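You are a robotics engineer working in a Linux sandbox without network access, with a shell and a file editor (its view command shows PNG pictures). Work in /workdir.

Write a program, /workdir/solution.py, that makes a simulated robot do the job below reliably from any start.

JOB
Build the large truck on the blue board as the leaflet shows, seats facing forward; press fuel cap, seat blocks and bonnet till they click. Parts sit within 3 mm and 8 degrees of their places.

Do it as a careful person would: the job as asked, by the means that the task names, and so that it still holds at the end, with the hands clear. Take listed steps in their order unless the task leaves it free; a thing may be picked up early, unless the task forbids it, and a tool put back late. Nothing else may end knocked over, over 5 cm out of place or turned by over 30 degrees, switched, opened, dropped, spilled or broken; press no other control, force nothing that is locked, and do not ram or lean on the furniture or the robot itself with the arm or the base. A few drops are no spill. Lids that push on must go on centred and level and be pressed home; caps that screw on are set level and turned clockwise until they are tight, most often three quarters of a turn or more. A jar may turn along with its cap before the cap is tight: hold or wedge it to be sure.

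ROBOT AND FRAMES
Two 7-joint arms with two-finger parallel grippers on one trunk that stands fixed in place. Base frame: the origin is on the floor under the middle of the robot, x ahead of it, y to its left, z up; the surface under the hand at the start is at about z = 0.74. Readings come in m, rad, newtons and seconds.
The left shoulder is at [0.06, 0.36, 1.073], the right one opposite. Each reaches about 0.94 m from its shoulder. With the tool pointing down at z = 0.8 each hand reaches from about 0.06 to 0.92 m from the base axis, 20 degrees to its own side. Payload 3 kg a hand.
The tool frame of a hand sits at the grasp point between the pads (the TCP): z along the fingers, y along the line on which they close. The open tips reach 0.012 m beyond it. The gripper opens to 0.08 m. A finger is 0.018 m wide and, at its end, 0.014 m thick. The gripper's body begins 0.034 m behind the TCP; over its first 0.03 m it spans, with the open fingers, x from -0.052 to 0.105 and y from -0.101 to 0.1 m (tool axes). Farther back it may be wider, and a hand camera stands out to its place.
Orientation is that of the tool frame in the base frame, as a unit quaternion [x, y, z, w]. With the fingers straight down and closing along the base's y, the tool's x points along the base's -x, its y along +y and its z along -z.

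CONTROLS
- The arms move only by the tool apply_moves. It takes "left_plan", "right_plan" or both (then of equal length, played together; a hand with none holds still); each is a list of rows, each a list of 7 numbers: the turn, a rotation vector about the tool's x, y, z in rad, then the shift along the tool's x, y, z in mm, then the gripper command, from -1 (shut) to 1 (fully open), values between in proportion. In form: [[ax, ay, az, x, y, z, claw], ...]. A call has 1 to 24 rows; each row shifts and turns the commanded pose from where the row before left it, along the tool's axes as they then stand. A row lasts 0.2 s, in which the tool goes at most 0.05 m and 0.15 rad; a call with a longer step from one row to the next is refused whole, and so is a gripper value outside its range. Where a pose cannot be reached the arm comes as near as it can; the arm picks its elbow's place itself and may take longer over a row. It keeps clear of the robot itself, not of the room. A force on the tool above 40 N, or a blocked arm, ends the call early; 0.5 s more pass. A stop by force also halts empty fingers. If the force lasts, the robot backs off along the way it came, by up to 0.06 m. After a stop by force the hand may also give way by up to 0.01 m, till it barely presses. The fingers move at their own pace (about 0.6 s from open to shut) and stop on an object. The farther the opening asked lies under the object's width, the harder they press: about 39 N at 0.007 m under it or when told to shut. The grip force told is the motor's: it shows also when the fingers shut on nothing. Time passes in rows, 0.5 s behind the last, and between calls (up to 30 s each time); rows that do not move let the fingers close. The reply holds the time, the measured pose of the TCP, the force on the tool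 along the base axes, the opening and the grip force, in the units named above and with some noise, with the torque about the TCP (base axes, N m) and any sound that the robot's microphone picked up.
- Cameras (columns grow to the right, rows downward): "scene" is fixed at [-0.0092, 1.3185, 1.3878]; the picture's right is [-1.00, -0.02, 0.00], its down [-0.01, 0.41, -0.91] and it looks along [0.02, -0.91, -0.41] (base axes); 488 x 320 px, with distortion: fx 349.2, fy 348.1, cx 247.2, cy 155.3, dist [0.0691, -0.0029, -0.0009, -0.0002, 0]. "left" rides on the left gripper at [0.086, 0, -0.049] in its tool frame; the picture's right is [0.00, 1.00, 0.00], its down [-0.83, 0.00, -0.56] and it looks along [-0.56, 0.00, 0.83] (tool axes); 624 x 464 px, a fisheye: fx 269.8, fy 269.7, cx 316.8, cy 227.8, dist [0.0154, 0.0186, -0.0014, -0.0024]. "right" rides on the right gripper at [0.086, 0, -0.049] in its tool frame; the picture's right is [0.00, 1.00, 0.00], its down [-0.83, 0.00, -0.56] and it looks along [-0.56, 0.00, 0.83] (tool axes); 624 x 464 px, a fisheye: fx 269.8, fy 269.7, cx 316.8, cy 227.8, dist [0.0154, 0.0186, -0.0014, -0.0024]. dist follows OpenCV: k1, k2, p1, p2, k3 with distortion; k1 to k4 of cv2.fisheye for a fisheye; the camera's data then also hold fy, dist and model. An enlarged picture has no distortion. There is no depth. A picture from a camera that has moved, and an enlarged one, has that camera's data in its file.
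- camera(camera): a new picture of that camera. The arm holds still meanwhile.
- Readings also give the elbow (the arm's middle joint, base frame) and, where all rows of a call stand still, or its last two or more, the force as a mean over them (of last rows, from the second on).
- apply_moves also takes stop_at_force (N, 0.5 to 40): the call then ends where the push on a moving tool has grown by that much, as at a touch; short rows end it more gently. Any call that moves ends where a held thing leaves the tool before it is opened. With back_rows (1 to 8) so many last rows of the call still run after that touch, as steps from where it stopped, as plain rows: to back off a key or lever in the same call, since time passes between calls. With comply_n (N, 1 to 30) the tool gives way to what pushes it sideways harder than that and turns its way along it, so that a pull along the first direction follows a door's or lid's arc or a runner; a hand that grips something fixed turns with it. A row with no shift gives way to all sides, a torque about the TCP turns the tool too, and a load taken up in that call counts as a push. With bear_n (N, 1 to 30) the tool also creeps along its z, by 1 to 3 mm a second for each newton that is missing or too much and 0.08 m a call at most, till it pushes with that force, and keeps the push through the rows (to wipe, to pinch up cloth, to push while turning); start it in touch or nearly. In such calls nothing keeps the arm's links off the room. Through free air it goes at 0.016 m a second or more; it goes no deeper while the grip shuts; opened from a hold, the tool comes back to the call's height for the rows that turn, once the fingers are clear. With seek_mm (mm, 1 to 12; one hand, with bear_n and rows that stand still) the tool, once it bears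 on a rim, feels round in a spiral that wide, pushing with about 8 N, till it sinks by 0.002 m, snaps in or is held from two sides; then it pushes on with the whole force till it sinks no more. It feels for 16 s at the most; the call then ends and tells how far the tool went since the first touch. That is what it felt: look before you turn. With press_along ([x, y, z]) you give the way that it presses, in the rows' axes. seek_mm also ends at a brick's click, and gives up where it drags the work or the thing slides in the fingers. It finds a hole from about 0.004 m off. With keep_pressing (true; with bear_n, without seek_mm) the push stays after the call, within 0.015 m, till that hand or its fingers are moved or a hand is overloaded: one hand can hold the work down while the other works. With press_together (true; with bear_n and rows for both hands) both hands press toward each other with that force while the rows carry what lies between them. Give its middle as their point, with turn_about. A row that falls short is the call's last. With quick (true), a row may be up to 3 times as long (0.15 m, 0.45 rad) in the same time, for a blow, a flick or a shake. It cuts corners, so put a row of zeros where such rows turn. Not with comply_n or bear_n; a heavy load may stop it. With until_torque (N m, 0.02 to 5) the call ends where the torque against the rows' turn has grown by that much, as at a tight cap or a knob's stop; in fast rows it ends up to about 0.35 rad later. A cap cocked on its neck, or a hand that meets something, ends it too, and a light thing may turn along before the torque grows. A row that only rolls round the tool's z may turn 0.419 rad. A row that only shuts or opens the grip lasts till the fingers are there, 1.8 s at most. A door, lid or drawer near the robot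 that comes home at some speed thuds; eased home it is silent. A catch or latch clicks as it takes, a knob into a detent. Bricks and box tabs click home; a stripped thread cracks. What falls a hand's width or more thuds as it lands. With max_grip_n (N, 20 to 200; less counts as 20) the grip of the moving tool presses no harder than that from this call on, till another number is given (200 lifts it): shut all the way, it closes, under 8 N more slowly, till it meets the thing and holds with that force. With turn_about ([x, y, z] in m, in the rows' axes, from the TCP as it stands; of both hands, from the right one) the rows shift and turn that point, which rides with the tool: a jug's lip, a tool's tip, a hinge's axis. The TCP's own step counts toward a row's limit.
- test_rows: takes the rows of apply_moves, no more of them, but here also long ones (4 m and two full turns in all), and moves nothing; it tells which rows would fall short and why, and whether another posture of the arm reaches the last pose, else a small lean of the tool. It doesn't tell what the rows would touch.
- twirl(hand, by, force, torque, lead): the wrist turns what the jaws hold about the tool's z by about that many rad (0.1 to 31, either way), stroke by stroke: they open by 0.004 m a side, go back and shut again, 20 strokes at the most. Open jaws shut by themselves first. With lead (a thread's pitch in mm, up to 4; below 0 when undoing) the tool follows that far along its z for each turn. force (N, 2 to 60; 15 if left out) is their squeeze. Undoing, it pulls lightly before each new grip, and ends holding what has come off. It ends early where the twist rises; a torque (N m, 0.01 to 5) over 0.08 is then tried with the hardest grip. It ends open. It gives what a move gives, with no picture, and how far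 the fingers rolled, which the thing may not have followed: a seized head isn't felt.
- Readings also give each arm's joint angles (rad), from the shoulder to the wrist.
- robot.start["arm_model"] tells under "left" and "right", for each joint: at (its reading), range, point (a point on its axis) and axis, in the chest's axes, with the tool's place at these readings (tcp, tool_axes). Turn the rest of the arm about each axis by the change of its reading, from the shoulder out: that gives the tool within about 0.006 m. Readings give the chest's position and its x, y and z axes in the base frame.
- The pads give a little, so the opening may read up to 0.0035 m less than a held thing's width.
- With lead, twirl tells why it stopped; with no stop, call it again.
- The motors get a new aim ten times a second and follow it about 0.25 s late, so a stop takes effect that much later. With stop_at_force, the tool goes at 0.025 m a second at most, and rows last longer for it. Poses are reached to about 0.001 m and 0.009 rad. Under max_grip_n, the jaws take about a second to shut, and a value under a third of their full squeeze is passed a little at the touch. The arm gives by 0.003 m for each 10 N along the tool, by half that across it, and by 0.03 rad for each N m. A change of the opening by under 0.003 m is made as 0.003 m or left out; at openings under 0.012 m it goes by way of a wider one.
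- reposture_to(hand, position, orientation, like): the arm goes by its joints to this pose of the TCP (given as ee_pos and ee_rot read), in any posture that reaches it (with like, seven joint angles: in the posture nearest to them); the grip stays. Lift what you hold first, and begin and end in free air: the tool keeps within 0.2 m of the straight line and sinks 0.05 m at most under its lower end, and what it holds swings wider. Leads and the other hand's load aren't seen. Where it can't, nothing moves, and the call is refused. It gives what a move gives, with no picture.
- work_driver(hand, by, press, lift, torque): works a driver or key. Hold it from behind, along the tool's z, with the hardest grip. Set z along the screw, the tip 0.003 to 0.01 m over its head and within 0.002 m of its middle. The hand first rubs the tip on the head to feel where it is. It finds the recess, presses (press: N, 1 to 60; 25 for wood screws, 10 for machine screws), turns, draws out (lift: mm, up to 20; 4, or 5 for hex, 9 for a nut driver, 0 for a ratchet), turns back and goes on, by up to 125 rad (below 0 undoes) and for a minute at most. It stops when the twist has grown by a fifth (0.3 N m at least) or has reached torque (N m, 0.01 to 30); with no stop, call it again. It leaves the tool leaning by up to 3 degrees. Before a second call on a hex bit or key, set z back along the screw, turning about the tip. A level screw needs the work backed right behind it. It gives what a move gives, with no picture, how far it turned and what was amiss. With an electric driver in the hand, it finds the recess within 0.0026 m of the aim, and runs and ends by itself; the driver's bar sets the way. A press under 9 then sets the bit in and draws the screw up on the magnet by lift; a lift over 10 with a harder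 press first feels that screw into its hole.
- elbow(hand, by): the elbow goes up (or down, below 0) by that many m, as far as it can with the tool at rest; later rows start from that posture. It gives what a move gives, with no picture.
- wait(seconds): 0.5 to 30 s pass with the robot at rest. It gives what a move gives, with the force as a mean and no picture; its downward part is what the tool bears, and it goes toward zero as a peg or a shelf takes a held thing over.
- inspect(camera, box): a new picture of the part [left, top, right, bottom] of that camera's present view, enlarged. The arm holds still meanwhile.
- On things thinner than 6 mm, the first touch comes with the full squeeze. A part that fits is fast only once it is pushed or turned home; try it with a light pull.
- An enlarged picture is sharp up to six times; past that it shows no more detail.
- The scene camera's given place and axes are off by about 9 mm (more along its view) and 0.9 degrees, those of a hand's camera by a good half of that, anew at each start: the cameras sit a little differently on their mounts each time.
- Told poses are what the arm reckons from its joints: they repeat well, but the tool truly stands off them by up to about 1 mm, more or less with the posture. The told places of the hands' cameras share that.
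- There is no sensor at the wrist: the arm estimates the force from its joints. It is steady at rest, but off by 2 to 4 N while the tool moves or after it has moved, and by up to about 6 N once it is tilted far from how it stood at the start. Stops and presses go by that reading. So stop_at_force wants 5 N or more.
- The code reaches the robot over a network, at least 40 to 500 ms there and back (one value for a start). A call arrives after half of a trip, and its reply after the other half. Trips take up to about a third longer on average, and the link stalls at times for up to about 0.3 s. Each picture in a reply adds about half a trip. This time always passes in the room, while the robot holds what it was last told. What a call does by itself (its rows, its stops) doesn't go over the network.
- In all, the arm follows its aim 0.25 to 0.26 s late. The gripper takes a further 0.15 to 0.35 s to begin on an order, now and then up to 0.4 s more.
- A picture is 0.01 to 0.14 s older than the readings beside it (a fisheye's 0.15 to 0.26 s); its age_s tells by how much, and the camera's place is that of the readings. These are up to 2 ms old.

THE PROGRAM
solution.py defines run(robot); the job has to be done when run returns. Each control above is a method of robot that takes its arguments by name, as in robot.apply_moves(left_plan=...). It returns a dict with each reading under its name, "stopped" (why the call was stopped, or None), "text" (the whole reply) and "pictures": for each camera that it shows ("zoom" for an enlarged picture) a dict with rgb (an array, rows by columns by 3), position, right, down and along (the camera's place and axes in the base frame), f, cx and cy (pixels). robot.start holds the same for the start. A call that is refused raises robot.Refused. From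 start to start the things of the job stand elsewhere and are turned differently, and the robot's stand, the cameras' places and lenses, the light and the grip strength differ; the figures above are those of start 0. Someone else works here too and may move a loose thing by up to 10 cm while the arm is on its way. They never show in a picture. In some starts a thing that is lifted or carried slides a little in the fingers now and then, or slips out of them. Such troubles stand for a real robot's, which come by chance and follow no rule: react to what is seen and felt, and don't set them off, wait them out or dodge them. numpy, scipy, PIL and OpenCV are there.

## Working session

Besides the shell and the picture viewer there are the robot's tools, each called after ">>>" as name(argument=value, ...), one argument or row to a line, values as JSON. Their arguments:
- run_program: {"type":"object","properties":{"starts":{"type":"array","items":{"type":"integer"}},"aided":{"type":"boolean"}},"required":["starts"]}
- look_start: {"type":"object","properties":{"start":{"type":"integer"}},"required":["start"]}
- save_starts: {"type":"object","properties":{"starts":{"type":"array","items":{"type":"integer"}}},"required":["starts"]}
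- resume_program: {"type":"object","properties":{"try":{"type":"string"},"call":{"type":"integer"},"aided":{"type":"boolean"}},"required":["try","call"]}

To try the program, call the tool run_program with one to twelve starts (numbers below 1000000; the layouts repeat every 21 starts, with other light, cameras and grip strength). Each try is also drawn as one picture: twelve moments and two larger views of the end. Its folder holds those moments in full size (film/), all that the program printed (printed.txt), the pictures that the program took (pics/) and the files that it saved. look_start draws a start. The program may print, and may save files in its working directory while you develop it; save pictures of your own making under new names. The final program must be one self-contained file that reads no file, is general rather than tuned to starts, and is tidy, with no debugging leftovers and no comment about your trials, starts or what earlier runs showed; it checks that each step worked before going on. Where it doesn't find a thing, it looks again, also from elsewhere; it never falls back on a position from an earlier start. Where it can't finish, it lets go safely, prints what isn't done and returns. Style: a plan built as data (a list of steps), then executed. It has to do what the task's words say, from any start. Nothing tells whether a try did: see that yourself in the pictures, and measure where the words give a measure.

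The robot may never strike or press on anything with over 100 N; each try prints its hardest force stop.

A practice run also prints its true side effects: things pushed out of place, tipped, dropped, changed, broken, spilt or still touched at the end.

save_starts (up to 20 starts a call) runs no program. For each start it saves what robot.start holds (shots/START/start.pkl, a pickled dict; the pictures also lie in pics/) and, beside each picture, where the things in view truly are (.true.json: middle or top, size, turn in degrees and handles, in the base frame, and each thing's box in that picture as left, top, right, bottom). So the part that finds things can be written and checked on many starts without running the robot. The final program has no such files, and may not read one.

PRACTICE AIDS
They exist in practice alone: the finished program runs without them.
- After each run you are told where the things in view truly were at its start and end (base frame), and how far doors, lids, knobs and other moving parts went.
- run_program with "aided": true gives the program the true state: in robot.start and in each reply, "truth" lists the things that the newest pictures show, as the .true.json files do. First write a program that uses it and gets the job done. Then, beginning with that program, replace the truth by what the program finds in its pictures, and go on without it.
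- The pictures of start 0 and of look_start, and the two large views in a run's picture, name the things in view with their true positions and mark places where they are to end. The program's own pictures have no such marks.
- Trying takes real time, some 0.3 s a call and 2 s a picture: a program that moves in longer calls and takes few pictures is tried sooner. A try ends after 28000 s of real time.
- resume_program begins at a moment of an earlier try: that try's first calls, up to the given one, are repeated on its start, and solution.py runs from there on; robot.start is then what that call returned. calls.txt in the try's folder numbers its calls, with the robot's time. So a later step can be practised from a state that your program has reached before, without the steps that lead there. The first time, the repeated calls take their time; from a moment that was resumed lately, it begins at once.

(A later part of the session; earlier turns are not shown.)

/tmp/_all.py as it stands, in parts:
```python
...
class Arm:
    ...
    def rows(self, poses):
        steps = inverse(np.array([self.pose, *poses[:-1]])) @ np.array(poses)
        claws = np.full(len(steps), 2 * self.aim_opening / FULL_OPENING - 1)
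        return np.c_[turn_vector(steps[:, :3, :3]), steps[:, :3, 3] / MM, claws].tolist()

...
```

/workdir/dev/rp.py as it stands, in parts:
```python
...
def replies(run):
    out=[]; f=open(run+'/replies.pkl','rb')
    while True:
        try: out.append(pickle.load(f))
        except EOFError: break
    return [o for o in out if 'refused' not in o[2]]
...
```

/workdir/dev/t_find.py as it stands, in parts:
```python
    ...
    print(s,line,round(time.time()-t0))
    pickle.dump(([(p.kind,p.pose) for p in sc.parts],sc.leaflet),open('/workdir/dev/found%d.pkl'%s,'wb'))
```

```bash
cd /workdir && cat > /tmp/q.py <<'E'
import sys; sys.path.insert(0,'/workdir/dev')
from rp import *
R=replies('runs/014_start0')
for i in (96,97,98,109,126,127,128,129):
    print(i,R[i][0]); print('  ',' | '.join(l for l in R[i][2]['text'].splitlines() if l.startswith(('right_op','right_grip','right_force','right_mom','t:','heard','stopped'))))
print(np.array(R[128][1]['left_plan']).round(2))
R=replies('runs/013_start1')
for i,(n,k,r) in enumerate(R):
    if r.get('heard') and r['heard']!='snap': print(i,r['heard'],r['stopped'], r['left_grip_force'], r['right_grip_force'])
print(sorted({round(r[h+'_grip_force']) for n,k,r in R for h in ('left','right') if h+'_grip_force' in r}))
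E
python3 /tmp/q.py; sed -n '/STEP 2 /,/STEP 4 /p' runs/014_start1/log.txt | cut -c1-200 | grep -vE 'look|identify' | head -50
```

```text
96 apply_moves
   t: 220.9 | right_force: [-0.1, -1.6, 0.6] | right_moment: [0.03, 0.03, -0.03] | right_opening: 0.029 | right_grip_force: 39.2
97 apply_moves
   t: 222.1 | right_force: [-0.3, 0.9, -0.4] | right_moment: [-0.14, -0.04, -0.08] | right_opening: 0.029 | right_grip_force: 38.7
98 apply_moves
   t: 225.5 | right_force: [1.4, 1.1, -1.2] | right_moment: [-0.24, 0.12, -0.08] | right_opening: 0.029 | right_grip_force: 39.3
109 apply_moves
   t: 238.8 | right_force: [-0.8, -1.0, -2.7] | right_moment: [0.02, -0.03, -0.07] | right_opening: 0.029 | right_grip_force: 38.9 | heard: snap | stopped in row 6 (right hand): the force on the tool changed by as much as was asked; the commanded pose now lies on the row's line, as far along as the tool got
126 apply_moves
   t: 264.5 | right_force: [-0.4, -1.4, 0.7] | right_moment: [0.2, -0.14, 0.02] | right_opening: 0.029 | right_grip_force: 38.7
127 apply_moves
   t: 265.7 | right_force: [-0.5, 0.6, -0.2] | right_moment: [-0.01, -0.09, -0.23] | right_opening: 0.029 | right_grip_force: 39.4
128 apply_moves
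   t: 269.3 | right_force: [-0.3, 0.4, -1.1] | right_moment: [0.02, -0.08, -0.15] | right_opening: 0.0 | right_grip_force: 30.1 | heard: crash | stopped in row 11 (right hand): the held thing left the tool; the commanded pose is now the measured one
129 apply_moves
   t: 271.4 | right_force: [1.1, -2.4, -0.3] | right_moment: [0.15, 0.05, -0.2] | right_opening: 0.0 | right_grip_force: 30.2
[[ -0.     0.04  -0.1   13.69   8.17 -21.45   1.  ]
 [ -0.01   0.04  -0.1   13.63   9.55 -20.9    1.  ]
 [ -0.01   0.04  -0.1   13.41  11.   -20.33   1.  ]
 [ -0.01   0.04  -0.1   13.    12.49 -19.73   1.  ]
 [ -0.02   0.03  -0.1   12.4   13.99 -19.1    1.  ]
 [ -0.02   0.03  -0.1   11.6   15.48 -18.44   1.  ]
 [ -0.02   0.03  -0.1   10.6   16.93 -17.75   1.  ]
 [ -0.03   0.03  -0.1    9.41  18.31 -17.04   1.  ]
 [ -0.03   0.03  -0.1    8.02  19.6  -16.3    1.  ]
 [ -0.03   0.02  -0.1    6.44  20.77 -15.54   1.  ]
 [ -0.03   0.02  -0.1    4.7   21.78 -14.75   1.  ]
 [ -0.03   0.02  -0.1    2.8   22.62 -13.94   1.  ]
 [ -0.04   0.01  -0.1    0.76  23.27 -13.12   1.  ]
 [ -0.04   0.01  -0.1   -1.38  23.7  -12.27   1.  ]
 [ -0.04   0.01  -0.1   -3.61  23.9  -11.41   1.  ]
 [ -0.04   0.    -0.1   -5.9   23.84 -10.52   1.  ]
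 [  0.     0.     0.     0.     0.     0.     1.  ]]
512 crash stopped in row 4 (left hand): the held thing left the tool; the commanded pose is now the measured one 0.0 0.1
[0, 32, 33, 34]
[150 327s] === STEP 2 seat block
[152 331s] refit seat block 0.59 [-0.2   0.36 -0.06 40.59 19.08 -3.12]
[154 334s] refit seat block 0.33 [ -0.24  -1.51  -1.24 -76.03  10.77  -8.38]
[154 334s]   joint 0.52 [ 0.08  0.02 -0.06 -2.46 -6.23 -0.52] [ 127.02 -140.99    0.05 -118.7    -0.44   -0.  ]
[154 334s] move 2.71 [('left', 30, array([   8.,    0.,   23., -180.,  -15., -180.]))]
[160 350s] refit seat block 0.65 [ 0.26 -0.86  1.31 -5.2  -1.8  -1.68]
[160 350s]   joint 0.49 [-0.1  -0.07  0.   -0.03  1.74  1.21] [ 127.1  -141.1     0.05 -118.63   -0.53    0.04]
[162 354s] closed 29.4 30.02 [ 0.15 -0.   -0.71  0.   -2.32  0.  ] [ 0.7 -1.2 -1.9]
[166 364s] no observer no camera gets a view of the place
[169 370s] load seat block 0.45 216 [ 1.13 -0.45  0.12 -2.72 -8.91  0.44]
[169 370s] line up [-1.3  -0.08 18.47 -7.11  1.88  1.34]
[172 372s] load seat block 0.43 189 [ 0.38 -0.05  0.02 -1.41  7.92  1.3 ]
[172 372s] line up [ 0.22  0.04  9.13  8.91 -8.01  1.45]
[173 375s]   reply left [ 0.9  0.5 -1. ] ['stops so far: 1, the hardest at 44 N', "stopped in row 4 (left hand): the force on the tool changed by as much as was asked; the commanded pose now lies on t
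[173 375s] height [ 0.36 -0.65  4.35  0.06 -0.97 -9.01] [ 0.9  0.5 -1. ]
[174 377s]   reply left [ 1.7 -0.2 -0.4] ['stops so far: 1, the hardest at 44 N', "stopped in row 6 (left hand): the force on the tool changed by as much as was asked; the commanded pose now lies on t
[174 377s] height [ 0.22 -1.17  1.13 -1.35  0.42 -8.83] [ 1.7 -0.2 -0.4]
[175 378s]   reply left [ 0.5 -0.4 -0.3] ['stops so far: 1, the hardest at 44 N', "stopped in row 5 (left hand): the force on the tool changed by as much as was asked; the commanded pose now lies on t
[176 380s]   reply left [ 1.7 -0.2  2.5] ['stops so far: 1, the hardest at 44 N', "stopped in row 4 (left hand): the force on the tool changed by as much as was asked; the commanded pose now lies on t
[177 382s]   reply left [ 0.7 -0.6  1.4] ['stops so far: 1, the hardest at 44 N', "stopped in row 6 (left hand): the force on the tool changed by as much as was asked; the commanded pose now lies on t
[177 382s] height [ 0.29 -0.8  -1.04  1.65 -0.12 -4.62] [ 0.7 -0.6  1.4]
[183 388s] CHECK seat block 0.36 263 [  0.17  -1.27   0.48 -27.44   6.63  -8.27] False
[187 394s]   reply left [ 0.4  0.  -0.7] ['stops so far: 1, the hardest at 44 N', "stopped in row 3 (left hand): the force on the tool changed by as much as was asked; the commanded pose now lies on t
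[188 396s]   reply left [0.8 0.1 0. ] ['stops so far: 1, the hardest at 44 N', "stopped in row 4 (left hand): the force on the tool changed by as much as was asked; the commanded pose now lies on the 
[189 398s]   reply left [ 1.4 -0.7  1.3] ['stops so far: 1, the hardest at 44 N', "stopped in row 5 (left hand): the force on the tool changed by as much as was asked; the commanded pose now lies on t
[190 399s]   reply left [ 0.8 -1.2  2.2] ['stops so far: 1, the hardest at 44 N', "stopped in row 6 (left hand): the force on the tool changed by as much as was asked; the commanded pose now lies on t
[191 401s] checkpoint s3
[191 401s] === STEP 3 seat block
[193 403s] refit seat block 0.62 [ -0.31  -0.05  -0.42 -16.26  13.83  -1.46]
[195 408s] refit seat block 0.8 [ 0.37 -0.27  0.72 12.55  8.69  0.18]
[195 408s]   joint 0.68 [-0.09 -0.41 -0.24  0.69  5.28  0.39] [-16.68 117.79  -0.36  -1.46  -0.95  -0.1 ]
[195 408s] move 3.9 [('left', 28, array([  -0.,    9.,   25.,  -90.,  -15., -180.]))]
[200 418s] refit seat block 0.58 [-0.06  0.12  1.13  9.98 -3.95 -2.6 ]
[200 418s]   joint 0.61 [ 0.07 -0.01  0.11 -0.54  1.4   0.64] [-16.67 117.86  -0.25  -1.42  -0.98  -0.18]
[202 422s] closed 27.3 28.02 [-0.4   0.    0.12  0.   -2.48  0.  ] [ 1.8 -1.4 -0.5]
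[206 429s] no observer no camera gets a view of the place
[209 431s] load seat block 0.48 251 [-0.72  0.86 -0.17 -2.8  -7.33 -0.31]
[209 431s] line up [-0.54  1.14 20.62  6.53 -6.51  5.02]
[212 433s] load seat block 0.62 209 [ 0.8   0.39 -0.68 -2.45 -3.17 -2.41]
[212 433s] line up [ 0.94  2.05  7.82 -0.66 -3.05 -6.13]
[216 437s] load seat block 0.62 212 [ 0.19 -0.18  0.1  -1.44  1.12 -2.7 ]
[216 437s] line up [ 0.17 -0.19  8.88  3.02  8.74  6.41]
[217 440s]   reply left [ 1.5 -0.9  0.1] ['stops so far: 1, the hardest at 44 N', "stopped in row 7 (left hand): the force on the tool changed by as much as was asked; the commanded pose now lies on t
[217 440s] height [ 0.01 -0.29  1.18  3.06 -1.44  6.45] [ 1.5 -0.9  0.1]
[217 440s] height [ 0.01 -0.29  1.18  3.06 -1.44  6.45] [ 1.5 -0.9  0.1]
[218 441s]   reply left [ 2.  -0.3 -3.5] ['heard: snap', 'stops so far: 1, the hardest at 44 N', "stopped in row 4 (left hand): the force on the tool changed by as much as was asked; the commanded pos
[218 441s] height [-0.15 -0.44 -0.04 -2.88 -3.45  7.27] [ 2.  -0.3 -3.5]
[224 447s] CHECK seat block 0.6 248 [-0.18 -0.42  0.14  9.87 -2.03 11.06] True
[224 447s] checkpoint s4
[224 447s] === STEP 4 seat block
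```

```bash
cd /workdir && sed -n '/STEP 0 /,/STEP 2 /p' runs/014_start1/log.txt | cut -c1-170 | grep -vE 'look' | head -60; sed -n '/STEP 5 /,$p' runs/014_start1/log.txt | cut -c1-170 | head -30;  python3 dev/rp.py runs/014_start1 0 160 | grep -iE "stop" | grep -v "changed by" | cut -c1-300
```

```text
[55 111s] === STEP 0 fuel cap
[57 146s] refit fuel cap 0.45 [-0.26  0.1  -1.25  3.23 -7.61  1.89]
[59 149s] refit fuel cap 0.4 [  0.21  -0.3    0.64   8.68 -11.03  -0.68]
[59 149s]   joint 0.51 [ 0.27 -0.39  0.29  1.12 -6.13 -1.25] [  37.06 -197.79    0.18  155.16   -0.11   -0.59]
[59 149s] move 3.65 [('right', 17, array([  0.,   0.,  16.,   0.,   0., 180.]))]
[62 162s] refit fuel cap 0.43 [0.18 0.23 0.16 1.65 1.13 7.07]
[62 162s]   joint 0.48 [ 0.04 -0.   -0.03 -0.79 -0.97  8.64] [  37.06 -197.74    0.14  155.66   -0.1    -0.66]
[64 166s] closed 16.1 16.82 [-0.1  -0.   -0.99  0.   -0.92 -0.  ] [-0.4  0.3  1.8]
[68 175s] no observer no camera gets a view of the place
[72 182s] load fuel cap 0.48 90 [-0.79 -0.06 -0.19  0.63  1.98 -0.  ]
[72 182s] line up [-0.09  0.2  19.96 -3.02 -1.02  1.95]
[75 184s] load fuel cap 0.52 88 [-0.04 -0.27  0.15  0.85  2.38 -0.06]
[75 184s] line up [-0.14  0.32  9.55 -4.89 -3.21  2.99]
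[76 188s]   reply right [-0.9 -0.8  1.8] ["stopped in row 7 (right hand): the force on the tool changed by as much as was asked; the commanded pose now lies on the row's 
[76 188s] height [ 0.66  0.31  1.56  6.75 -3.03 -5.97] [-0.9 -0.8  1.8]
[76 188s] height [ 0.66  0.31  1.56  6.75 -3.03 -5.97] [-0.9 -0.8  1.8]
[77 189s]   reply right [-1.  -0.2  2.6] ["stopped in row 5 (right hand): the force on the tool changed by as much as was asked; the commanded pose now lies on the row's 
[78 191s]   reply right [-0.6 -0.8  2.5] ['heard: snap', "stopped in row 6 (right hand): the force on the tool changed by as much as was asked; the commanded pose now lie
[78 191s] height [ 0.26  0.31  0.16  6.75 -3.03 -5.97] [-0.6 -0.8  2.5]
[83 195s] CHECK fuel cap 0.48 142 [ 0.1   0.01  0.3   3.37 -8.64 40.42] True
[83 195s] checkpoint s1
[83 195s] === STEP 1 seat block
[86 202s] refit seat block 0.66 [ -0.14  -1.02  -0.52 -45.19  12.26   2.95]
[88 206s] refit seat block 0.71 [ 0.17  0.14  0.48 -5.74  3.06 -1.57]
[88 206s]   joint 0.68 [-0.06  0.02 -0.03 -2.48  2.45 -0.65] [373.89 106.13   0.03 127.04   0.21   0.59]
[88 206s] move 1.67 [('right', 30, array([  -4.,    0.,   21., -180.,    0., -180.]))]
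[91 213s] refit seat block 0.0 [ 0.46  0.32  0.59 -9.08 -0.24  5.74]
[91 213s] Trouble the seat block was not where it had been 
[99 224s] identify seat block False 0.54 [313.63  49.45   0.16 -52.96   0.15  -0.34]
[101 232s] refit seat block 0.49 [ 0.12 -0.21 -0.19 -4.09 -2.02  6.54]
[103 236s] refit seat block 0.5 [ -0.13  -0.21  -0.09 -12.66   9.3   -0.01]
[103 236s]   joint 0.48 [-0.01 -0.06 -0.01 -2.74  2.26 -1.06] [199.73  47.27   0.   159.39  -0.61   0.39]
[103 236s] move 3.12 [('left', 30, array([ -8.,   0.,  23.,   0., -15., 180.]))]
[109 252s] refit seat block 0.62 [  0.01   0.13   0.47 -14.96  -3.77  -3.32]
[109 252s]   joint 0.51 [-0.08 -0.01 -0.06 -4.22  0.74 -1.03] [199.74  47.19  -0.06 159.33  -0.37   0.34]
[111 256s] closed 29.4 30.02 [-0.3   0.    0.09 -0.   -2.65  0.  ] [ 1.1  0.2 -0.7]
[114 262s] no observer no camera gets a view of the place
[118 269s] load seat block 0.41 239 [ 1.   -0.56 -1.25 -1.54 -8.33 -1.07]
[118 269s] line up [ 0.93 -3.07 21.08 -7.48 -5.01 -3.6 ]
[121 272s] load seat block 0.46 191 [ 0.55 -0.01  0.35 -1.13  8.39 -1.84]
[121 272s] line up [ 0.01  0.06  8.98  7.99 -6.83  4.81]
[122 274s]   reply left [ 0.8  0.7 -0.5] ["stopped in row 4 (left hand): the force on the tool changed by as much as was asked; the commanded pose now lies on the row's l
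[122 274s] height [ 0.65  0.18  5.9  -0.79 -0.1  -2.86] [ 0.8  0.7 -0.5]
[123 276s]   reply left [ 0.  -0.5 -1.8] ["stopped in row 5 (left hand): the force on the tool changed by as much as was asked; the commanded pose now lies on the row's l
[123 276s] height [ 0.46  0.28  4.6  -0.61  0.09 -4.27] [ 0.  -0.5 -1.8]
[126 277s] load seat block 0.39 247 [ 0.07 -0.26 -0.78 -0.26 -4.9  -0.47]
[126 277s] line up [ 0.22 -0.49 20.5  -6.11  0.24 -3.63]
[129 280s] load seat block 0.49 192 [ 0.1   0.16  0.21 -0.5  15.29 -1.5 ]
[129 280s] line up [ 0.08  0.77  8.72 15.06  0.78  3.56]
[130 282s]   reply left [ 1.5  0.  -0.5] ["stopped in row 5 (left hand): the force on the tool changed by as much as was asked; the commanded pose now lies on the row's l
[130 282s] height [ 0.61  0.3   5.39  2.25 -0.76  4.81] [ 1.5  0.  -0.5]
[131 284s]   reply left [ 1.5 -0.2 -0.9] ["stopped in row 4 (left hand): the force on the tool changed by as much as was asked; the commanded pose now lies on the row's l
[131 284s] height [-0.13  0.43  4.81  3.48  0.46  6.39] [ 1.5 -0.2 -0.9]
[132 301s]   reply left [-1.2 -5.5  7.8] ['the left tool went since the first touch: [-0.0013, 0.0032, -0.0034]']
[133 302s] height [-1.36  3.08  2.34  6.49  2.03 16.56] [-0.5 -2.6  4.7]
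[134 304s]   reply left [-0.1 -1.4  3. ] ["stopped in row 4 (left hand): the force on the tool changed by as much as was asked; the commanded pose now lies on the row's l
[135 305s]   reply left [ 0.4 -0.8  3.1] ["stopped in row 5 (left hand): the force on the tool changed by as much as was asked; the commanded pose now lies on the row's l
[136 307s]   reply left [-1.3 -0.1  3.7] ['stops so far: 1, the hardest at 44 N', 'stopped in row 6 (left hand): the force on the tool passed its limit at 44 N (the readi
[136 307s] height [-0.6   2.96  1.28  0.87 -0.76 16.22] [-1.3 -0.1  3.7]
[142 315s] CHECK seat block 0.47 266 [ 0.37  0.07  1.52  4.73  2.44 -2.07] False
[258 505s] === STEP 5 dashboard
[260 507s] look left 0.34 659 1 [ 0.22 -0.01 -0.07 -0.76  0.38  0.31] [-0.58  6.35  8.75]
[260 507s] refit dashboard 0.46 [-0.27 -1.22 -0.85 -7.84 -1.02 -2.67]
[262 512s] look left 0.4 157 1 [ 0.67 -0.06  0.62 -0.9   0.78  0.97] [-0.61  6.69  9.89]
[262 512s] refit dashboard 0.57 [ 0.26  0.91  1.56 -3.89  7.62  1.45]
[262 512s]   joint 0.5 [ 1.    1.13  0.72  1.19 -9.63  0.24] [-229.04  -35.46   -0.18 -121.03    0.53   -0.18]
[262 512s] move 5.26 [('right', 16, array([ -1.,   0.,  48.,  90.,   0., 180.]))]
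[265 522s]   reply right [-1.3 -0.5  0.5] ['right hand out of reach, approached as far as the arm can: row 4 (row 4: joint 1 at its end (1 is at the shoulder); short by 0
[265 522s] Trouble the right hand has no clear way 
[268 529s] look left 0.35 680 1 [-0.15 -0.39 -0.02 -0.81  1.55  0.07] [-0.58  6.94  7.75]
[268 529s] refit dashboard 0.45 [-1.69 -1.48 -1.12 -1.02 11.9   1.03]
[270 535s] look left 0.35 221 1 [ 0.86 -0.37  0.66 -0.11 -1.15  1.77] [-0.56  6.64  8.93]
[270 535s] refit dashboard 0.41 [ 1.15  1.32  1.67 -6.89 -2.03 -1.99]
[270 535s]   joint 0.41 [ 1.4   1.68  1.26  3.56 -7.97  0.51] [-229.24  -35.75   -0.04 -120.94    0.27   -0.19]
[270 535s] move 5.26 [('right', 16, array([ -1.,   0.,  48.,  90.,   0., 180.]))]
[273 541s]   reply right [-0.4 -0.6  1.8] ['right hand out of reach, approached as far as the arm can: row 1 (row 1: joint 1 at its end (1 is at the shoulder); short by 0
[273 541s] Trouble the right hand has no clear way 
[276 548s] look left 0.34 674 1 [-0.04 -0.6  -0.09 -1.31  1.49 -0.38] [-0.61  6.94  7.45]
[276 548s] refit dashboard 0.45 [-1.25 -1.46 -1.12 -3.75  7.34 -0.15]
[278 554s] look left 0.35 222 1 [ 0.81 -0.65  0.57 -0.48 -1.17  1.98] [-0.57  6.65  8.52]
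[278 554s] refit dashboard 0.4 [  0.87   1.02   1.71 -10.57   1.37  -4.08]
[278 554s]   joint 0.41 [ 1.21  1.49  1.12  3.55 -6.32 -0.07] [-229.26  -35.79   -0.03 -120.95    0.22   -0.15]
[278 554s] aside dashboard right 16.02 0.0 [  -1.    1.   46.  -90.  -15. -180.]
[281 563s]   reply right [-0.2 -0.9  2.3] ['right hand out of reach, approached as far as the arm can: row 1 (row 1: joint 1 at its end (1 is at the shoulder); short by 0
[281 563s] Trouble the right hand has no clear way 
[284 570s] look left 0.37 671 1 [-0.01 -0.83 -0.35 -2.22  4.08 -1.59] [-0.59  6.62  7.83]
[284 570s] refit dashboard 0.48 [-0.8  -1.13 -0.72 -2.84  6.28 -0.93]
[286 577s] look left 0.37 221 1 [-0.02 -0.94 -0.34 -0.61  0.46  1.71] [-0.65  6.56  9.01]
[286 577s] refit dashboard 0.4 [ 0.46  0.64  1.34 -9.79 -0.55 -2.  ]
[286 577s]   joint 0.43 [ 0.8   0.97  0.63  1.73 -5.78  0.62] [-229.1   -35.79   -0.12 -120.97    0.23   -0.08]
63 apply_m r t164.8 n8 p[267.1  28.5 762.3] lean0.6 yaw-114.2 F[-0.  0.  2.] o23.4 stop_at_force=10 right joints allow a turn about the tool's z of:[6.109, -1.222]
68 apply_m r t174.6 n1 p[414.1 153.5 848.3] lean0.0 yaw120.1 F[-0. -0.  1.] o16.1 stop_at_force=8.0 right joints allow a turn about the tool's z of:[3.84, -3.142]
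73 apply_m r t184.4 n3 p[414.2 152.9 837.9] lean0.0 yaw120.1 F[-2. -1.  2.] o16.1 stop_at_force=8.0 right joints allow a turn about the tool's z of:[3.84, -3.142]
80 apply_m r t193.7 n4 p[414.1 153.1 843.8] lean0.5 yaw119.7 F[-0. -0.  2.] o21.1 stop_at_force=15 right joints allow a turn about the tool's z of:[3.84, -3.142]
110 apply_m l t254.4 n8 p[ 508.1 -144.6  768.8] lean15.2 yaw-111.0 F[ 1.  0. -1.] o37.4 stop_at_force=10 left joints allow a turn about the tool's z of:[2.618, -3.491]
114 apply_m l t262.0 n7 p[493.5  92.5 820.7] lean14.9 yaw-90.5 F[ 1. -0. -1.] o29.4 stop_at_force=8.0 left joints allow a turn about the tool's z of:[2.793, -3.665]
119 apply_m l t271.5 n4 p[492.7  94.6 808.2] lean15.3 yaw-90.1 F[ 1. -0. -1.] o29.4 stop_at_force=8.0 left joints allow a turn about the tool's z of:[2.793, -3.665]
124 apply_m l t277.2 n4 p[493.2  94.3 819.1] lean14.8 yaw-90.7 F[ 1. -1. -1.] o29.4 stop_at_force=20 left joints allow a turn about the tool's z of:[2.793, -3.665]
127 apply_m l t279.8 n4 p[492.9  95.3 807.3] lean15.1 yaw-90.3 F[ 1.  0. -1.] o29.4 stop_at_force=8.0 left joints allow a turn about the tool's z of:[2.793, -3.665]
136 apply_m l t307.2 n9 p[492.3  97.8 800. ] lean14.3 yaw-89.6 F[-1. -0.  4.] o29.4 stop_at_force=32 stops so far:1, the hardest at 44 N  stopped in row 6 (left hand):the force on the tool passed its limit at 44 N (the readings are from after the stop); the commanded pose is now the measured one  le
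137 apply_m l t309.3 n1 p[492.2  97.8 800.2] lean14.3 yaw-89.6 F[ 1. -0. -1.] o34.3  stops so far:1, the hardest at 44 N  left joints allow a turn about the tool's z of:[2.793, -3.665]
138 apply_m l t310.8 n4 p[492.2  94.5 814.4] lean14.3 yaw-89.5 F[ 2.  1. -0.] o34.3 stop_at_force=15 left joints allow a turn about the tool's z of:[2.793, -3.665]  stops so far:1, the hardest at 44 N
139 apply_m l t312.0 n3 p[492.2  89.6 833. ] lean14.3 yaw-89.5 F[ 2. -0. -1.] o34.3  left joints allow a turn about the tool's z of:[2.793, -3.665]  stops so far:1, the hardest at 44 N
142 apply_m l t315.2 n1 p[492.   88.6 838.2] lean14.3 yaw-89.6 F[ 2. -0. -1.] o34.3  left joints allow a turn about the tool's z of:[2.793, -3.665]  stops so far:1, the hardest at 44 N
143 apply_m l t316.6 n1 p[492.2  88.7 838.2] lean14.3 yaw-89.6 F[ 2. -1. -1.] o0.0  stops so far:1, the hardest at 44 N  left joints allow a turn about the tool's z of:[2.793, -3.665]
144 apply_m l t318.3 n5 p[492.  110.9 844.3] lean0.3 yaw-90.0 F[ 2. -1. -1.] o0.0  left joints allow a turn about the tool's z of:[2.443, -3.84]  stops so far:1, the hardest at 44 N
145 apply_m l t319.6 n3 p[491.8 110.8 839.4] lean0.2 yaw-90.0 F[ 2. -0. -0.] o0.0  left joints allow a turn about the tool's z of:[2.443, -3.84]  stops so far:1, the hardest at 44 N
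146 apply_m l t321.2 n5 p[491.9 110.9 819.1] lean0.2 yaw-90.0 F[ 2. -0. -0.] o0.0 stop_at_force=8.0 left joints allow a turn about the tool's z of:[2.443, -3.84]  stops so far:1, the hardest at 44 N
150 apply_m l t327.4 n3 p[491.5 110.3 844. ] lean0.2 yaw-90.2 F[ 2. -1. -2.] o0.0  left joints allow a turn about the tool's z of:[2.443, -3.84]  stops so far:1, the hardest at 44 N
151 apply_m r t331.0 n8 p[348.7 -75.9 848.7] lean35.0 yaw150.1 F[ 0. -1.  1.] o36.9  right joints allow a turn about the tool's z of:[4.712, -1.047]  stops so far:1, the hardest at 44 N
153 apply_m r t334.3 n8 p[268.7  10.4 825. ] lean19.9 yaw150.1 F[-0.  0.  0.] o36.9  right joints allow a turn about the tool's z of:[2.967, -2.967]  stops so far:1, the hardest at 44 N
155 apply_m l t336.4 n1 p[491.7 110.3 844.1] lean0.2 yaw-90.0 F[ 1. -1. -0.] o36.9  stops so far:1, the hardest at 44 N  left joints allow a turn about the tool's z of:[2.443, -3.84]
156 apply_m r t343.0 n24 p[ 365.9 -575.7 1055.8] lean0.8 yaw-23.1 F[-1. -0.  2.] o36.9  right joints allow a turn about the tool's z of:[3.142, -4.363]  stops so far:1, the hardest at 44 N
157 apply_m r t344.1 n2 p[ 360.6 -600.  1066.3] lean0.3 yaw-30.0 F[-0. -0.  1.] o36.9  right joints allow a turn about the tool's z of:[3.142, -4.363]  stops so far:1, the hardest at 44 N
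158 apply_m l t348.5 n18 p[308.8 -53.4 827.9] lean14.4 yaw151.1 F[ 1.  0. -1.] o36.9  left joints allow a turn about the tool's z of:[1.396, -5.411]  stops so far:1, the hardest at 44 N
159 apply_m l t350.0 n4 p[309.1 -52.9 801.7] lean14.6 yaw151.3 F[ 1.  0. -1.] o36.9  left joints allow a turn about the tool's z of:[1.571, -5.585]  stops so far:1, the hardest at 44 N
```

```bash
cd /workdir && cp solution.py /tmp/solution_dev.py && cat > solution.py <<'E'
def run(robot):
    for k in range(40):
        r = robot.camera(camera="right")
        b = [t for t in r.get("truth", []) if "seat block" in str(t.get("name"))]
        print(k, r.get("t"), r.get("right_opening"), r.get("heard"), [(x.get("middle"), x.get("turn")) for x in b] if k else b)
        if k % 8 == 7:
            r = robot.wait(seconds=0.5); print("wait", r["t"], r["right_opening"], r.get("heard"), r["stopped"])
E
```

```text
(no output)
```

>>> resume_program(
  try="014_start0",
  call=127,
  aided=true,
)

```text
start 0: the program ran to its end; ended at 277 s after 45 calls; force stops 0; side effects: lorry base broken; picture: runs/015_start0/film.png
truly, at the start (base frame, m): black dashboard middle [0.261, 0.241, 0.772], turned 14.0 degrees; green truck seat middle [0.38, 0.478, 0.76], turned 30.0 degrees; green truck seat middle [0.348, 0.263, 0.766], turned -98.0 degrees; green truck seat middle [0.273, -0.137, 0.766], turned -77.0 degrees; green truck seat middle [0.573, 0.12, 0.76], turned 94.0 degrees; grey engine block middle [0.571, -0.311, 0.754], turned 76.0 degrees; truck windscreen middle [0.355, 0.446, 0.774], turned -90.0 degrees; cab back panel middle [0.355, 0.359, 0.774], turned -90.0 degrees; cab door panel middle [0.55, 0.42, 0.781], turned -90.0 degrees; cab door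 panel middle [0.55, 0.31, 0.781], turned -90.0 degrees; cab door panel middle [0.485, 0.42, 0.781], turned -90.0 degrees; cab door panel middle [0.485, 0.31, 0.781], turned -90.0 degrees; cab roof middle [0.323, -0.284, 0.756], turned -78.0 degrees; large spare tyre middle [0.547, -0.196, 0.755], turned -86.0 degrees; red fuel cap middle [0.27, 0.101, 0.752], turned 36.0 degrees; slotted seat block middle [0.483, -0.302, 0.754], turned -72.0 degrees
truly, at the end (base frame, m): black dashboard middle [0.261, 0.241, 0.772], turned 14.0 degrees; green truck seat middle [0.38, 0.478, 0.76], turned 30.0 degrees; green truck seat middle [0.348, 0.263, 0.766], turned -98.0 degrees; green truck seat middle [0.273, -0.137, 0.766], turned -77.0 degrees; green truck seat middle [0.573, 0.12, 0.76], turned 94.0 degrees; grey engine block middle [0.571, -0.311, 0.754], turned 76.0 degrees; truck windscreen middle [0.355, 0.446, 0.774], turned -90.0 degrees; cab back panel middle [0.355, 0.359, 0.774], turned -90.0 degrees; cab door panel middle [0.55, 0.42, 0.781], turned -90.0 degrees; cab door panel middle [0.55, 0.31, 0.781], turned -90.0 degrees; cab door panel middle [0.485, 0.42, 0.781], turned -90.0 degrees; cab door panel middle [0.485, 0.31, 0.781], turned -90.0 degrees; cab roof middle [0.323, -0.284, 0.756], turned -78.0 degrees; large spare tyre middle [0.547, -0.196, 0.755], turned -86.0 degrees; red fuel cap middle [0.414, 0.153, 0.818], turned -109.0 degrees; slotted seat block middle [5.65, -0.5, -59.991], turned -72.0 degrees
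0 None None None [{'name': 'slotted seat block', 'centre': [0.483, -0.302, 0.778], 'size': [0.028, 0.03, 0.018], 'yaw': -72.0, 'tilt': 0, 'foot_top_z': [0.769, 0.787]}]
1 None None None [(None, None)]
2 None None None [(None, None)]
3 None None None [(None, None)]
4 None None None [(None, None)]
5 None None None [(None, None)]
6 None None None [(None, None)]
7 None None None [(None, None)]
wait 267.9 0.029 None None
8 None None None [(None, None)]
9 None None None [(None, None)]
10 None None None [(None, None)]
11 None None None [(None, None)]
12 None None None [(None, None)]
13 None None None [(None, None)]
14 None None None [(None, None)]
15 None None None [(None, None)]
wait 270.1 0.029 None None
16 None None None [(None, None)]
17 None None None [(None, None)]
18 None None None [(None, None)]
19 None None None [(None, None)]
20 None None None [(None, None)]
21 None None None [(None, None)]
22 None None None [(None, None)]
23 None None None [(None, None)]
wait 272.4 0.029 None None
24 None None None [(None, None)]
25 None None None [(None, None)]
26 None None None [(None, None)]
27 None None None [(None, None)]
28 None None None [(None, None)]
29 None None None [(None, None)]
30 None None None [(None, None)]
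31 None None None [(None, None)]
wait 274.6 0.0 None None
32 None None None [(None, None)]
33 None None None [(None, None)]
34 None None None [(None, None)]
35 None None None [(None, None)]
36 None None None [(None, None)]
37 None None None [(None, None)]
38 None None None [(None, None)]
39 None None None [(None, None)]
wait 276.8 0.0 None None
```

```bash
cd /workdir && cat > solution.py <<'E'
def run(robot):
    last = None
    for k in range(44):
        r = robot.camera(camera="right")
        b = [(t["centre"], t["yaw"], t["tilt"], t["foot_top_z"]) for t in r.get("truth", []) if "seat block" in str(t.get("name"))]
        if b != last: print(k, b)
        last = b
        if k % 4 == 3:
            r = robot.wait(seconds=0.5); print("wait", r["t"], r["right_opening"], r["right_grip_force"], r.get("heard"), r["stopped"])
E
```

```text
(no output)
```

>>> resume_program(
  try="014_start0",
  call=127,
  aided=true,
)

```text
start 0: the program ran to its end; ended at 284 s after 55 calls; force stops 0; side effects: lorry base broken; picture: runs/016_start0/film.png
truly, at the start (base frame, m): black dashboard middle [0.261, 0.241, 0.772], turned 14.0 degrees; green truck seat middle [0.38, 0.478, 0.76], turned 30.0 degrees; green truck seat middle [0.348, 0.263, 0.766], turned -98.0 degrees; green truck seat middle [0.273, -0.137, 0.766], turned -77.0 degrees; green truck seat middle [0.573, 0.12, 0.76], turned 94.0 degrees; grey engine block middle [0.571, -0.311, 0.754], turned 76.0 degrees; truck windscreen middle [0.355, 0.446, 0.774], turned -90.0 degrees; cab back panel middle [0.355, 0.359, 0.774], turned -90.0 degrees; cab door panel middle [0.55, 0.42, 0.781], turned -90.0 degrees; cab door panel middle [0.55, 0.31, 0.781], turned -90.0 degrees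; cab door panel middle [0.485, 0.42, 0.781], turned -90.0 degrees; cab door panel middle [0.485, 0.31, 0.781], turned -90.0 degrees; cab roof middle [0.323, -0.284, 0.756], turned -78.0 degrees; large spare tyre middle [0.547, -0.196, 0.755], turned -86.0 degrees; red fuel cap middle [0.27, 0.101, 0.752], turned 36.0 degrees; slotted seat block middle [0.483, -0.302, 0.754], turned -72.0 degrees
truly, at the end (base frame, m): black dashboard middle [0.261, 0.241, 0.772], turned 14.0 degrees; green truck seat middle [0.38, 0.478, 0.76], turned 30.0 degrees; green truck seat middle [0.348, 0.263, 0.766], turned -98.0 degrees; green truck seat middle [0.273, -0.137, 0.766], turned -77.0 degrees; green truck seat middle [0.573, 0.12, 0.76], turned 94.0 degrees; grey engine block middle [0.571, -0.311, 0.754], turned 76.0 degrees; truck windscreen middle [0.355, 0.446, 0.774], turned -90.0 degrees; cab back panel middle [0.355, 0.359, 0.774], turned -90.0 degrees; cab door panel middle [0.55, 0.42, 0.781], turned -90.0 degrees; cab door panel middle [0.55, 0.31, 0.781], turned -90.0 degrees; cab door panel middle [0.485, 0.42, 0.781], turned -90.0 degrees; cab door panel middle [0.485, 0.31, 0.781], turned -90.0 degrees; cab roof middle [0.323, -0.284, 0.756], turned -78.0 degrees; large spare tyre middle [0.547, -0.196, 0.755], turned -86.0 degrees; red fuel cap middle [0.414, 0.153, 0.818], turned -109.0 degrees; slotted seat block middle [5.65, -0.5, -59.991], turned -72.0 degrees
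0 [([0.483, -0.302, 0.778], -72.0, 0, [0.769, 0.787])]
wait 267.4 0.029 39.2 None None
wait 269.0 0.029 39.1 None None
wait 270.6 0.029 39.0 None None
wait 272.3 0.029 38.9 None None
18 [([5.65, -0.5, -59.991], -72.0, 0, [-60.0, -59.982])]
wait 273.9 0.0 29.7 None None
wait 275.6 0.0 30.3 None None
wait 277.2 0.0 30.0 None None
wait 278.9 0.0 29.8 None None
wait 280.5 0.0 29.2 None None
wait 282.3 0.0 30.5 None None
wait 283.9 0.0 30.1 None None
```

```bash
cd /workdir && cat > solution.py <<'E'
def run(robot):
    op = 2*37/80-1
    for name, deeper, grip, T in (("20N", 0, 20, 90), ("deep", 5, 200, 90), ("26N", 0, 26, 60), ("orig", 0, 200, 90)):
        if deeper: robot.apply_moves(right_plan=[[0,0,0,0,0,deeper,op]]*1+[[0,0,0,0,0,0,op]])
        r = robot.apply_moves(right_plan=[[0,0,0,0,0,0,-1]]*6, max_grip_n=grip)
        r = robot.apply_moves(right_plan=[[0,0,0,0,0,-8,-1]]*3)
        t0 = r["t"]; print(name, r["right_opening"], r["right_grip_force"], r["right_ee_pos"])
        while r["t"] - t0 < T:
            r = robot.wait(seconds=3)
            if r.get("heard") or r["right_opening"] < 0.02:
                print("broke after", r["t"] - t0, r.get("heard")); return
        robot.apply_moves(right_plan=[[0,0,0,0,0,8,-1]]*3+[[0,0,0,0,0,0,-1]])
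        robot.apply_moves(right_plan=[[0,0,0,0,0,0,op]])
        if deeper: robot.apply_moves(right_plan=[[0,0,0,0,0,-deeper,op]]*1+[[0,0,0,0,0,0,op]])
E
```

```text
(no output)
```

>>> resume_program(
  try="014_start0",
  call=125,
)

```text
start 0: the program ran to its end; ended at 390 s after 39 calls; force stops 0; side effects: lorry base broken; picture: runs/017_start0/film.png
truly, at the start (base frame, m): black dashboard middle [0.261, 0.241, 0.772], turned 14.0 degrees; green truck seat middle [0.38, 0.478, 0.76], turned 30.0 degrees; green truck seat middle [0.348, 0.263, 0.766], turned -98.0 degrees; green truck seat middle [0.273, -0.137, 0.766], turned -77.0 degrees; green truck seat middle [0.573, 0.12, 0.76], turned 94.0 degrees; grey engine block middle [0.571, -0.311, 0.754], turned 76.0 degrees; truck windscreen middle [0.355, 0.446, 0.774], turned -90.0 degrees; cab back panel middle [0.355, 0.359, 0.774], turned -90.0 degrees; cab door panel middle [0.55, 0.42, 0.781], turned -90.0 degrees; cab door panel middle [0.55, 0.31, 0.781], turned -90.0 degrees; cab door panel middle [0.485, 0.42, 0.781], turned -90.0 degrees; cab door panel middle [0.485, 0.31, 0.781], turned -90.0 degrees; cab roof middle [0.323, -0.284, 0.756], turned -78.0 degrees; large spare tyre middle [0.547, -0.196, 0.755], turned -86.0 degrees; red fuel cap middle [0.27, 0.101, 0.752], turned 36.0 degrees; slotted seat block middle [0.483, -0.302, 0.754], turned -72.0 degrees
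truly, at the end (base frame, m): black dashboard middle [0.261, 0.241, 0.772], turned 14.0 degrees; green truck seat middle [0.38, 0.478, 0.76], turned 30.0 degrees; green truck seat middle [0.348, 0.263, 0.766], turned -98.0 degrees; green truck seat middle [0.273, -0.137, 0.766], turned -77.0 degrees; green truck seat middle [0.573, 0.12, 0.76], turned 94.0 degrees; grey engine block middle [0.571, -0.311, 0.754], turned 76.0 degrees; truck windscreen middle [0.355, 0.446, 0.774], turned -90.0 degrees; cab back panel middle [0.355, 0.359, 0.774], turned -90.0 degrees; cab door panel middle [0.55, 0.42, 0.781], turned -90.0 degrees; cab door panel middle [0.55, 0.31, 0.781], turned -90.0 degrees; cab door panel middle [0.485, 0.42, 0.781], turned -90.0 degrees; cab door panel middle [0.485, 0.31, 0.781], turned -90.0 degrees; cab roof middle [0.323, -0.284, 0.756], turned -78.0 degrees; large spare tyre middle [0.547, -0.196, 0.755], turned -86.0 degrees; red fuel cap middle [0.414, 0.153, 0.818], turned -109.0 degrees; slotted seat block middle [5.65, -0.5, -59.991], turned -72.0 degrees
20N 0.0294 19.2 [0.4839, -0.3074, 0.7922]
deep 0.0294 39.0 [0.4838, -0.3066, 0.787]
broke after 21.69999999999999 crash
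```

```bash
cd /workdir && cat > solution.py <<'E'
def run(robot):
    op = 2*37/80-1
    for name, grip, T in (("24", 24, 100), ("28", 28, 100), ("32", 32, 100), ("35", 35, 100), ("37", 37, 100), ("38", 38, 60)):
        r = robot.apply_moves(right_plan=[[0,0,0,0,0,0,-1]]*6, max_grip_n=grip)
        r = robot.apply_moves(right_plan=[[0,0,0,0,0,-8,-1]]*3)
        t0 = r["t"]; g = []
        while r["t"] - t0 < T:
            r = robot.wait(seconds=2); g.append(r["right_grip_force"])
            if r.get("heard") or r["right_opening"] < 0.02:
                print(name, "broke after", r["t"] - t0, r.get("heard"), min(g[:-1]), max(g)); return
        print(name, r["right_opening"], min(g), max(g))
        robot.apply_moves(right_plan=[[0,0,0,0,0,8,-1]]*3+[[0,0,0,0,0,0,-1]])
        robot.apply_moves(right_plan=[[0,0,0,0,0,0,op]])
E
```

```text
(no output)
```

>>> resume_program(
  try="014_start0",
  call=125,
)

```text
start 0: the program crashed; ended at 697 s after 175 calls; force stops 0; side effects: lorry base broken; picture: runs/018_start0/film.png
truly, at the start (base frame, m): black dashboard middle [0.261, 0.241, 0.772], turned 14.0 degrees; green truck seat middle [0.38, 0.478, 0.76], turned 30.0 degrees; green truck seat middle [0.348, 0.263, 0.766], turned -98.0 degrees; green truck seat middle [0.273, -0.137, 0.766], turned -77.0 degrees; green truck seat middle [0.573, 0.12, 0.76], turned 94.0 degrees; grey engine block middle [0.571, -0.311, 0.754], turned 76.0 degrees; truck windscreen middle [0.355, 0.446, 0.774], turned -90.0 degrees; cab back panel middle [0.355, 0.359, 0.774], turned -90.0 degrees; cab door panel middle [0.55, 0.42, 0.781], turned -90.0 degrees; cab door panel middle [0.55, 0.31, 0.781], turned -90.0 degrees; cab door panel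 middle [0.485, 0.42, 0.781], turned -90.0 degrees; cab door panel middle [0.485, 0.31, 0.781], turned -90.0 degrees; cab roof middle [0.323, -0.284, 0.756], turned -78.0 degrees; large spare tyre middle [0.547, -0.196, 0.755], turned -86.0 degrees; red fuel cap middle [0.27, 0.101, 0.752], turned 36.0 degrees; slotted seat block middle [0.483, -0.302, 0.754], turned -72.0 degrees
truly, at the end (base frame, m): black dashboard middle [0.261, 0.241, 0.772], turned 14.0 degrees; green truck seat middle [0.38, 0.478, 0.76], turned 30.0 degrees; green truck seat middle [0.348, 0.263, 0.766], turned -98.0 degrees; green truck seat middle [0.273, -0.137, 0.766], turned -77.0 degrees; green truck seat middle [0.573, 0.12, 0.76], turned 94.0 degrees; grey engine block middle [0.571, -0.311, 0.754], turned 76.0 degrees; truck windscreen middle [0.355, 0.446, 0.774], turned -90.0 degrees; cab back panel middle [0.355, 0.359, 0.774], turned -90.0 degrees; cab door panel middle [0.55, 0.42, 0.781], turned -90.0 degrees; cab door panel middle [0.55, 0.31, 0.781], turned -90.0 degrees; cab door panel middle [0.485, 0.42, 0.781], turned -90.0 degrees; cab door panel middle [0.485, 0.31, 0.781], turned -90.0 degrees; cab roof middle [0.323, -0.284, 0.756], turned -78.0 degrees; large spare tyre middle [0.547, -0.196, 0.755], turned -86.0 degrees; red fuel cap middle [0.414, 0.153, 0.818], turned -109.0 degrees; slotted seat block middle [5.65, -0.5, -59.991], turned -72.0 degrees
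24 0.0294 22.3 23.6
28 0.0294 22.2 24.2
32 0.0294 28.2 29.3
35 0.029 32.8 34.0
Traceback (most recent call last):
  File "solution.py", line 10, in run
    print(name, "broke after", r["t"] - t0, r.get("heard"), min(g[:-1]), max(g)); return
                                                            ~~~^^^^^^^^
ValueError: min() iterable argument is empty
```

```bash
cd /workdir
sed -n '/STEP 1 /,/STEP 2 /p' runs/014_start1/log.txt | cut -c1-170 | grep -E 'look' | tail -12; export OMP_NUM_THREADS=1 OPENBLAS_NUM_THREADS=1; python3 dev/rv.py 014_start1 121 129 140
```

```text
[103 236s] look right 0.32 217 1 [-0.75 -0.04  0.07  0.04  0.77 -0.23] [ 0.7   0.29 -4.15]
[109 252s] look left 0.59 64 1 [ 0.32  1.69 -1.18  0.67 -0.2   0.67] [ 0.75  0.14 -4.37]
[117 269s] look right 0.47 796 1 [-0.22 -0.18 -0.43 -1.21  0.48 -1.18] [ 0.38  0.3  -1.12]
[118 269s] look left 0.38 610 1 [ 0.18 -1.1  -1.06  0.42 -0.19  0.8 ] [ 0.12  0.7  -1.31]
[120 272s] look right 0.47 625 1 [-0.19 -0.06 -0.17 -1.67  0.64 -1.21] [0.17 0.58 0.02]
[121 272s] look left 0.39 585 1 [ 0.15 -0.91 -0.73  0.3  -0.86  0.98] [ 0.06  0.91 -0.86]
[125 277s] look right 0.47 766 1 [-0.26  0.01 -0.13 -1.84  0.06 -1.01] [ 0.13  0.68 -0.05]
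[126 277s] look left 0.38 640 1 [ 0.15 -0.8  -0.8  -0.3  -0.37  0.83] [ 0.01  0.97 -1.25]
[128 280s] look right 0.48 615 1 [-0.32  0.12 -0.16 -1.99  0.32 -1.41] [0.13 0.68 0.18]
[129 280s] look left 0.41 578 1 [ 0.18 -0.79 -0.67 -0.05 -0.92  1.05] [-0.04  0.97 -1.01]
[140 312s] look right 0.44 900 5 [-1.51 -0.16 -0.11 -1.79  0.05 -2.76] [-1.34  6.69  8.32]
[141 312s] look left 0.35 591 1 [-0.36 -0.75 -0.48  0.12 -0.65 -0.09] [-0.87  6.96  9.33]
```

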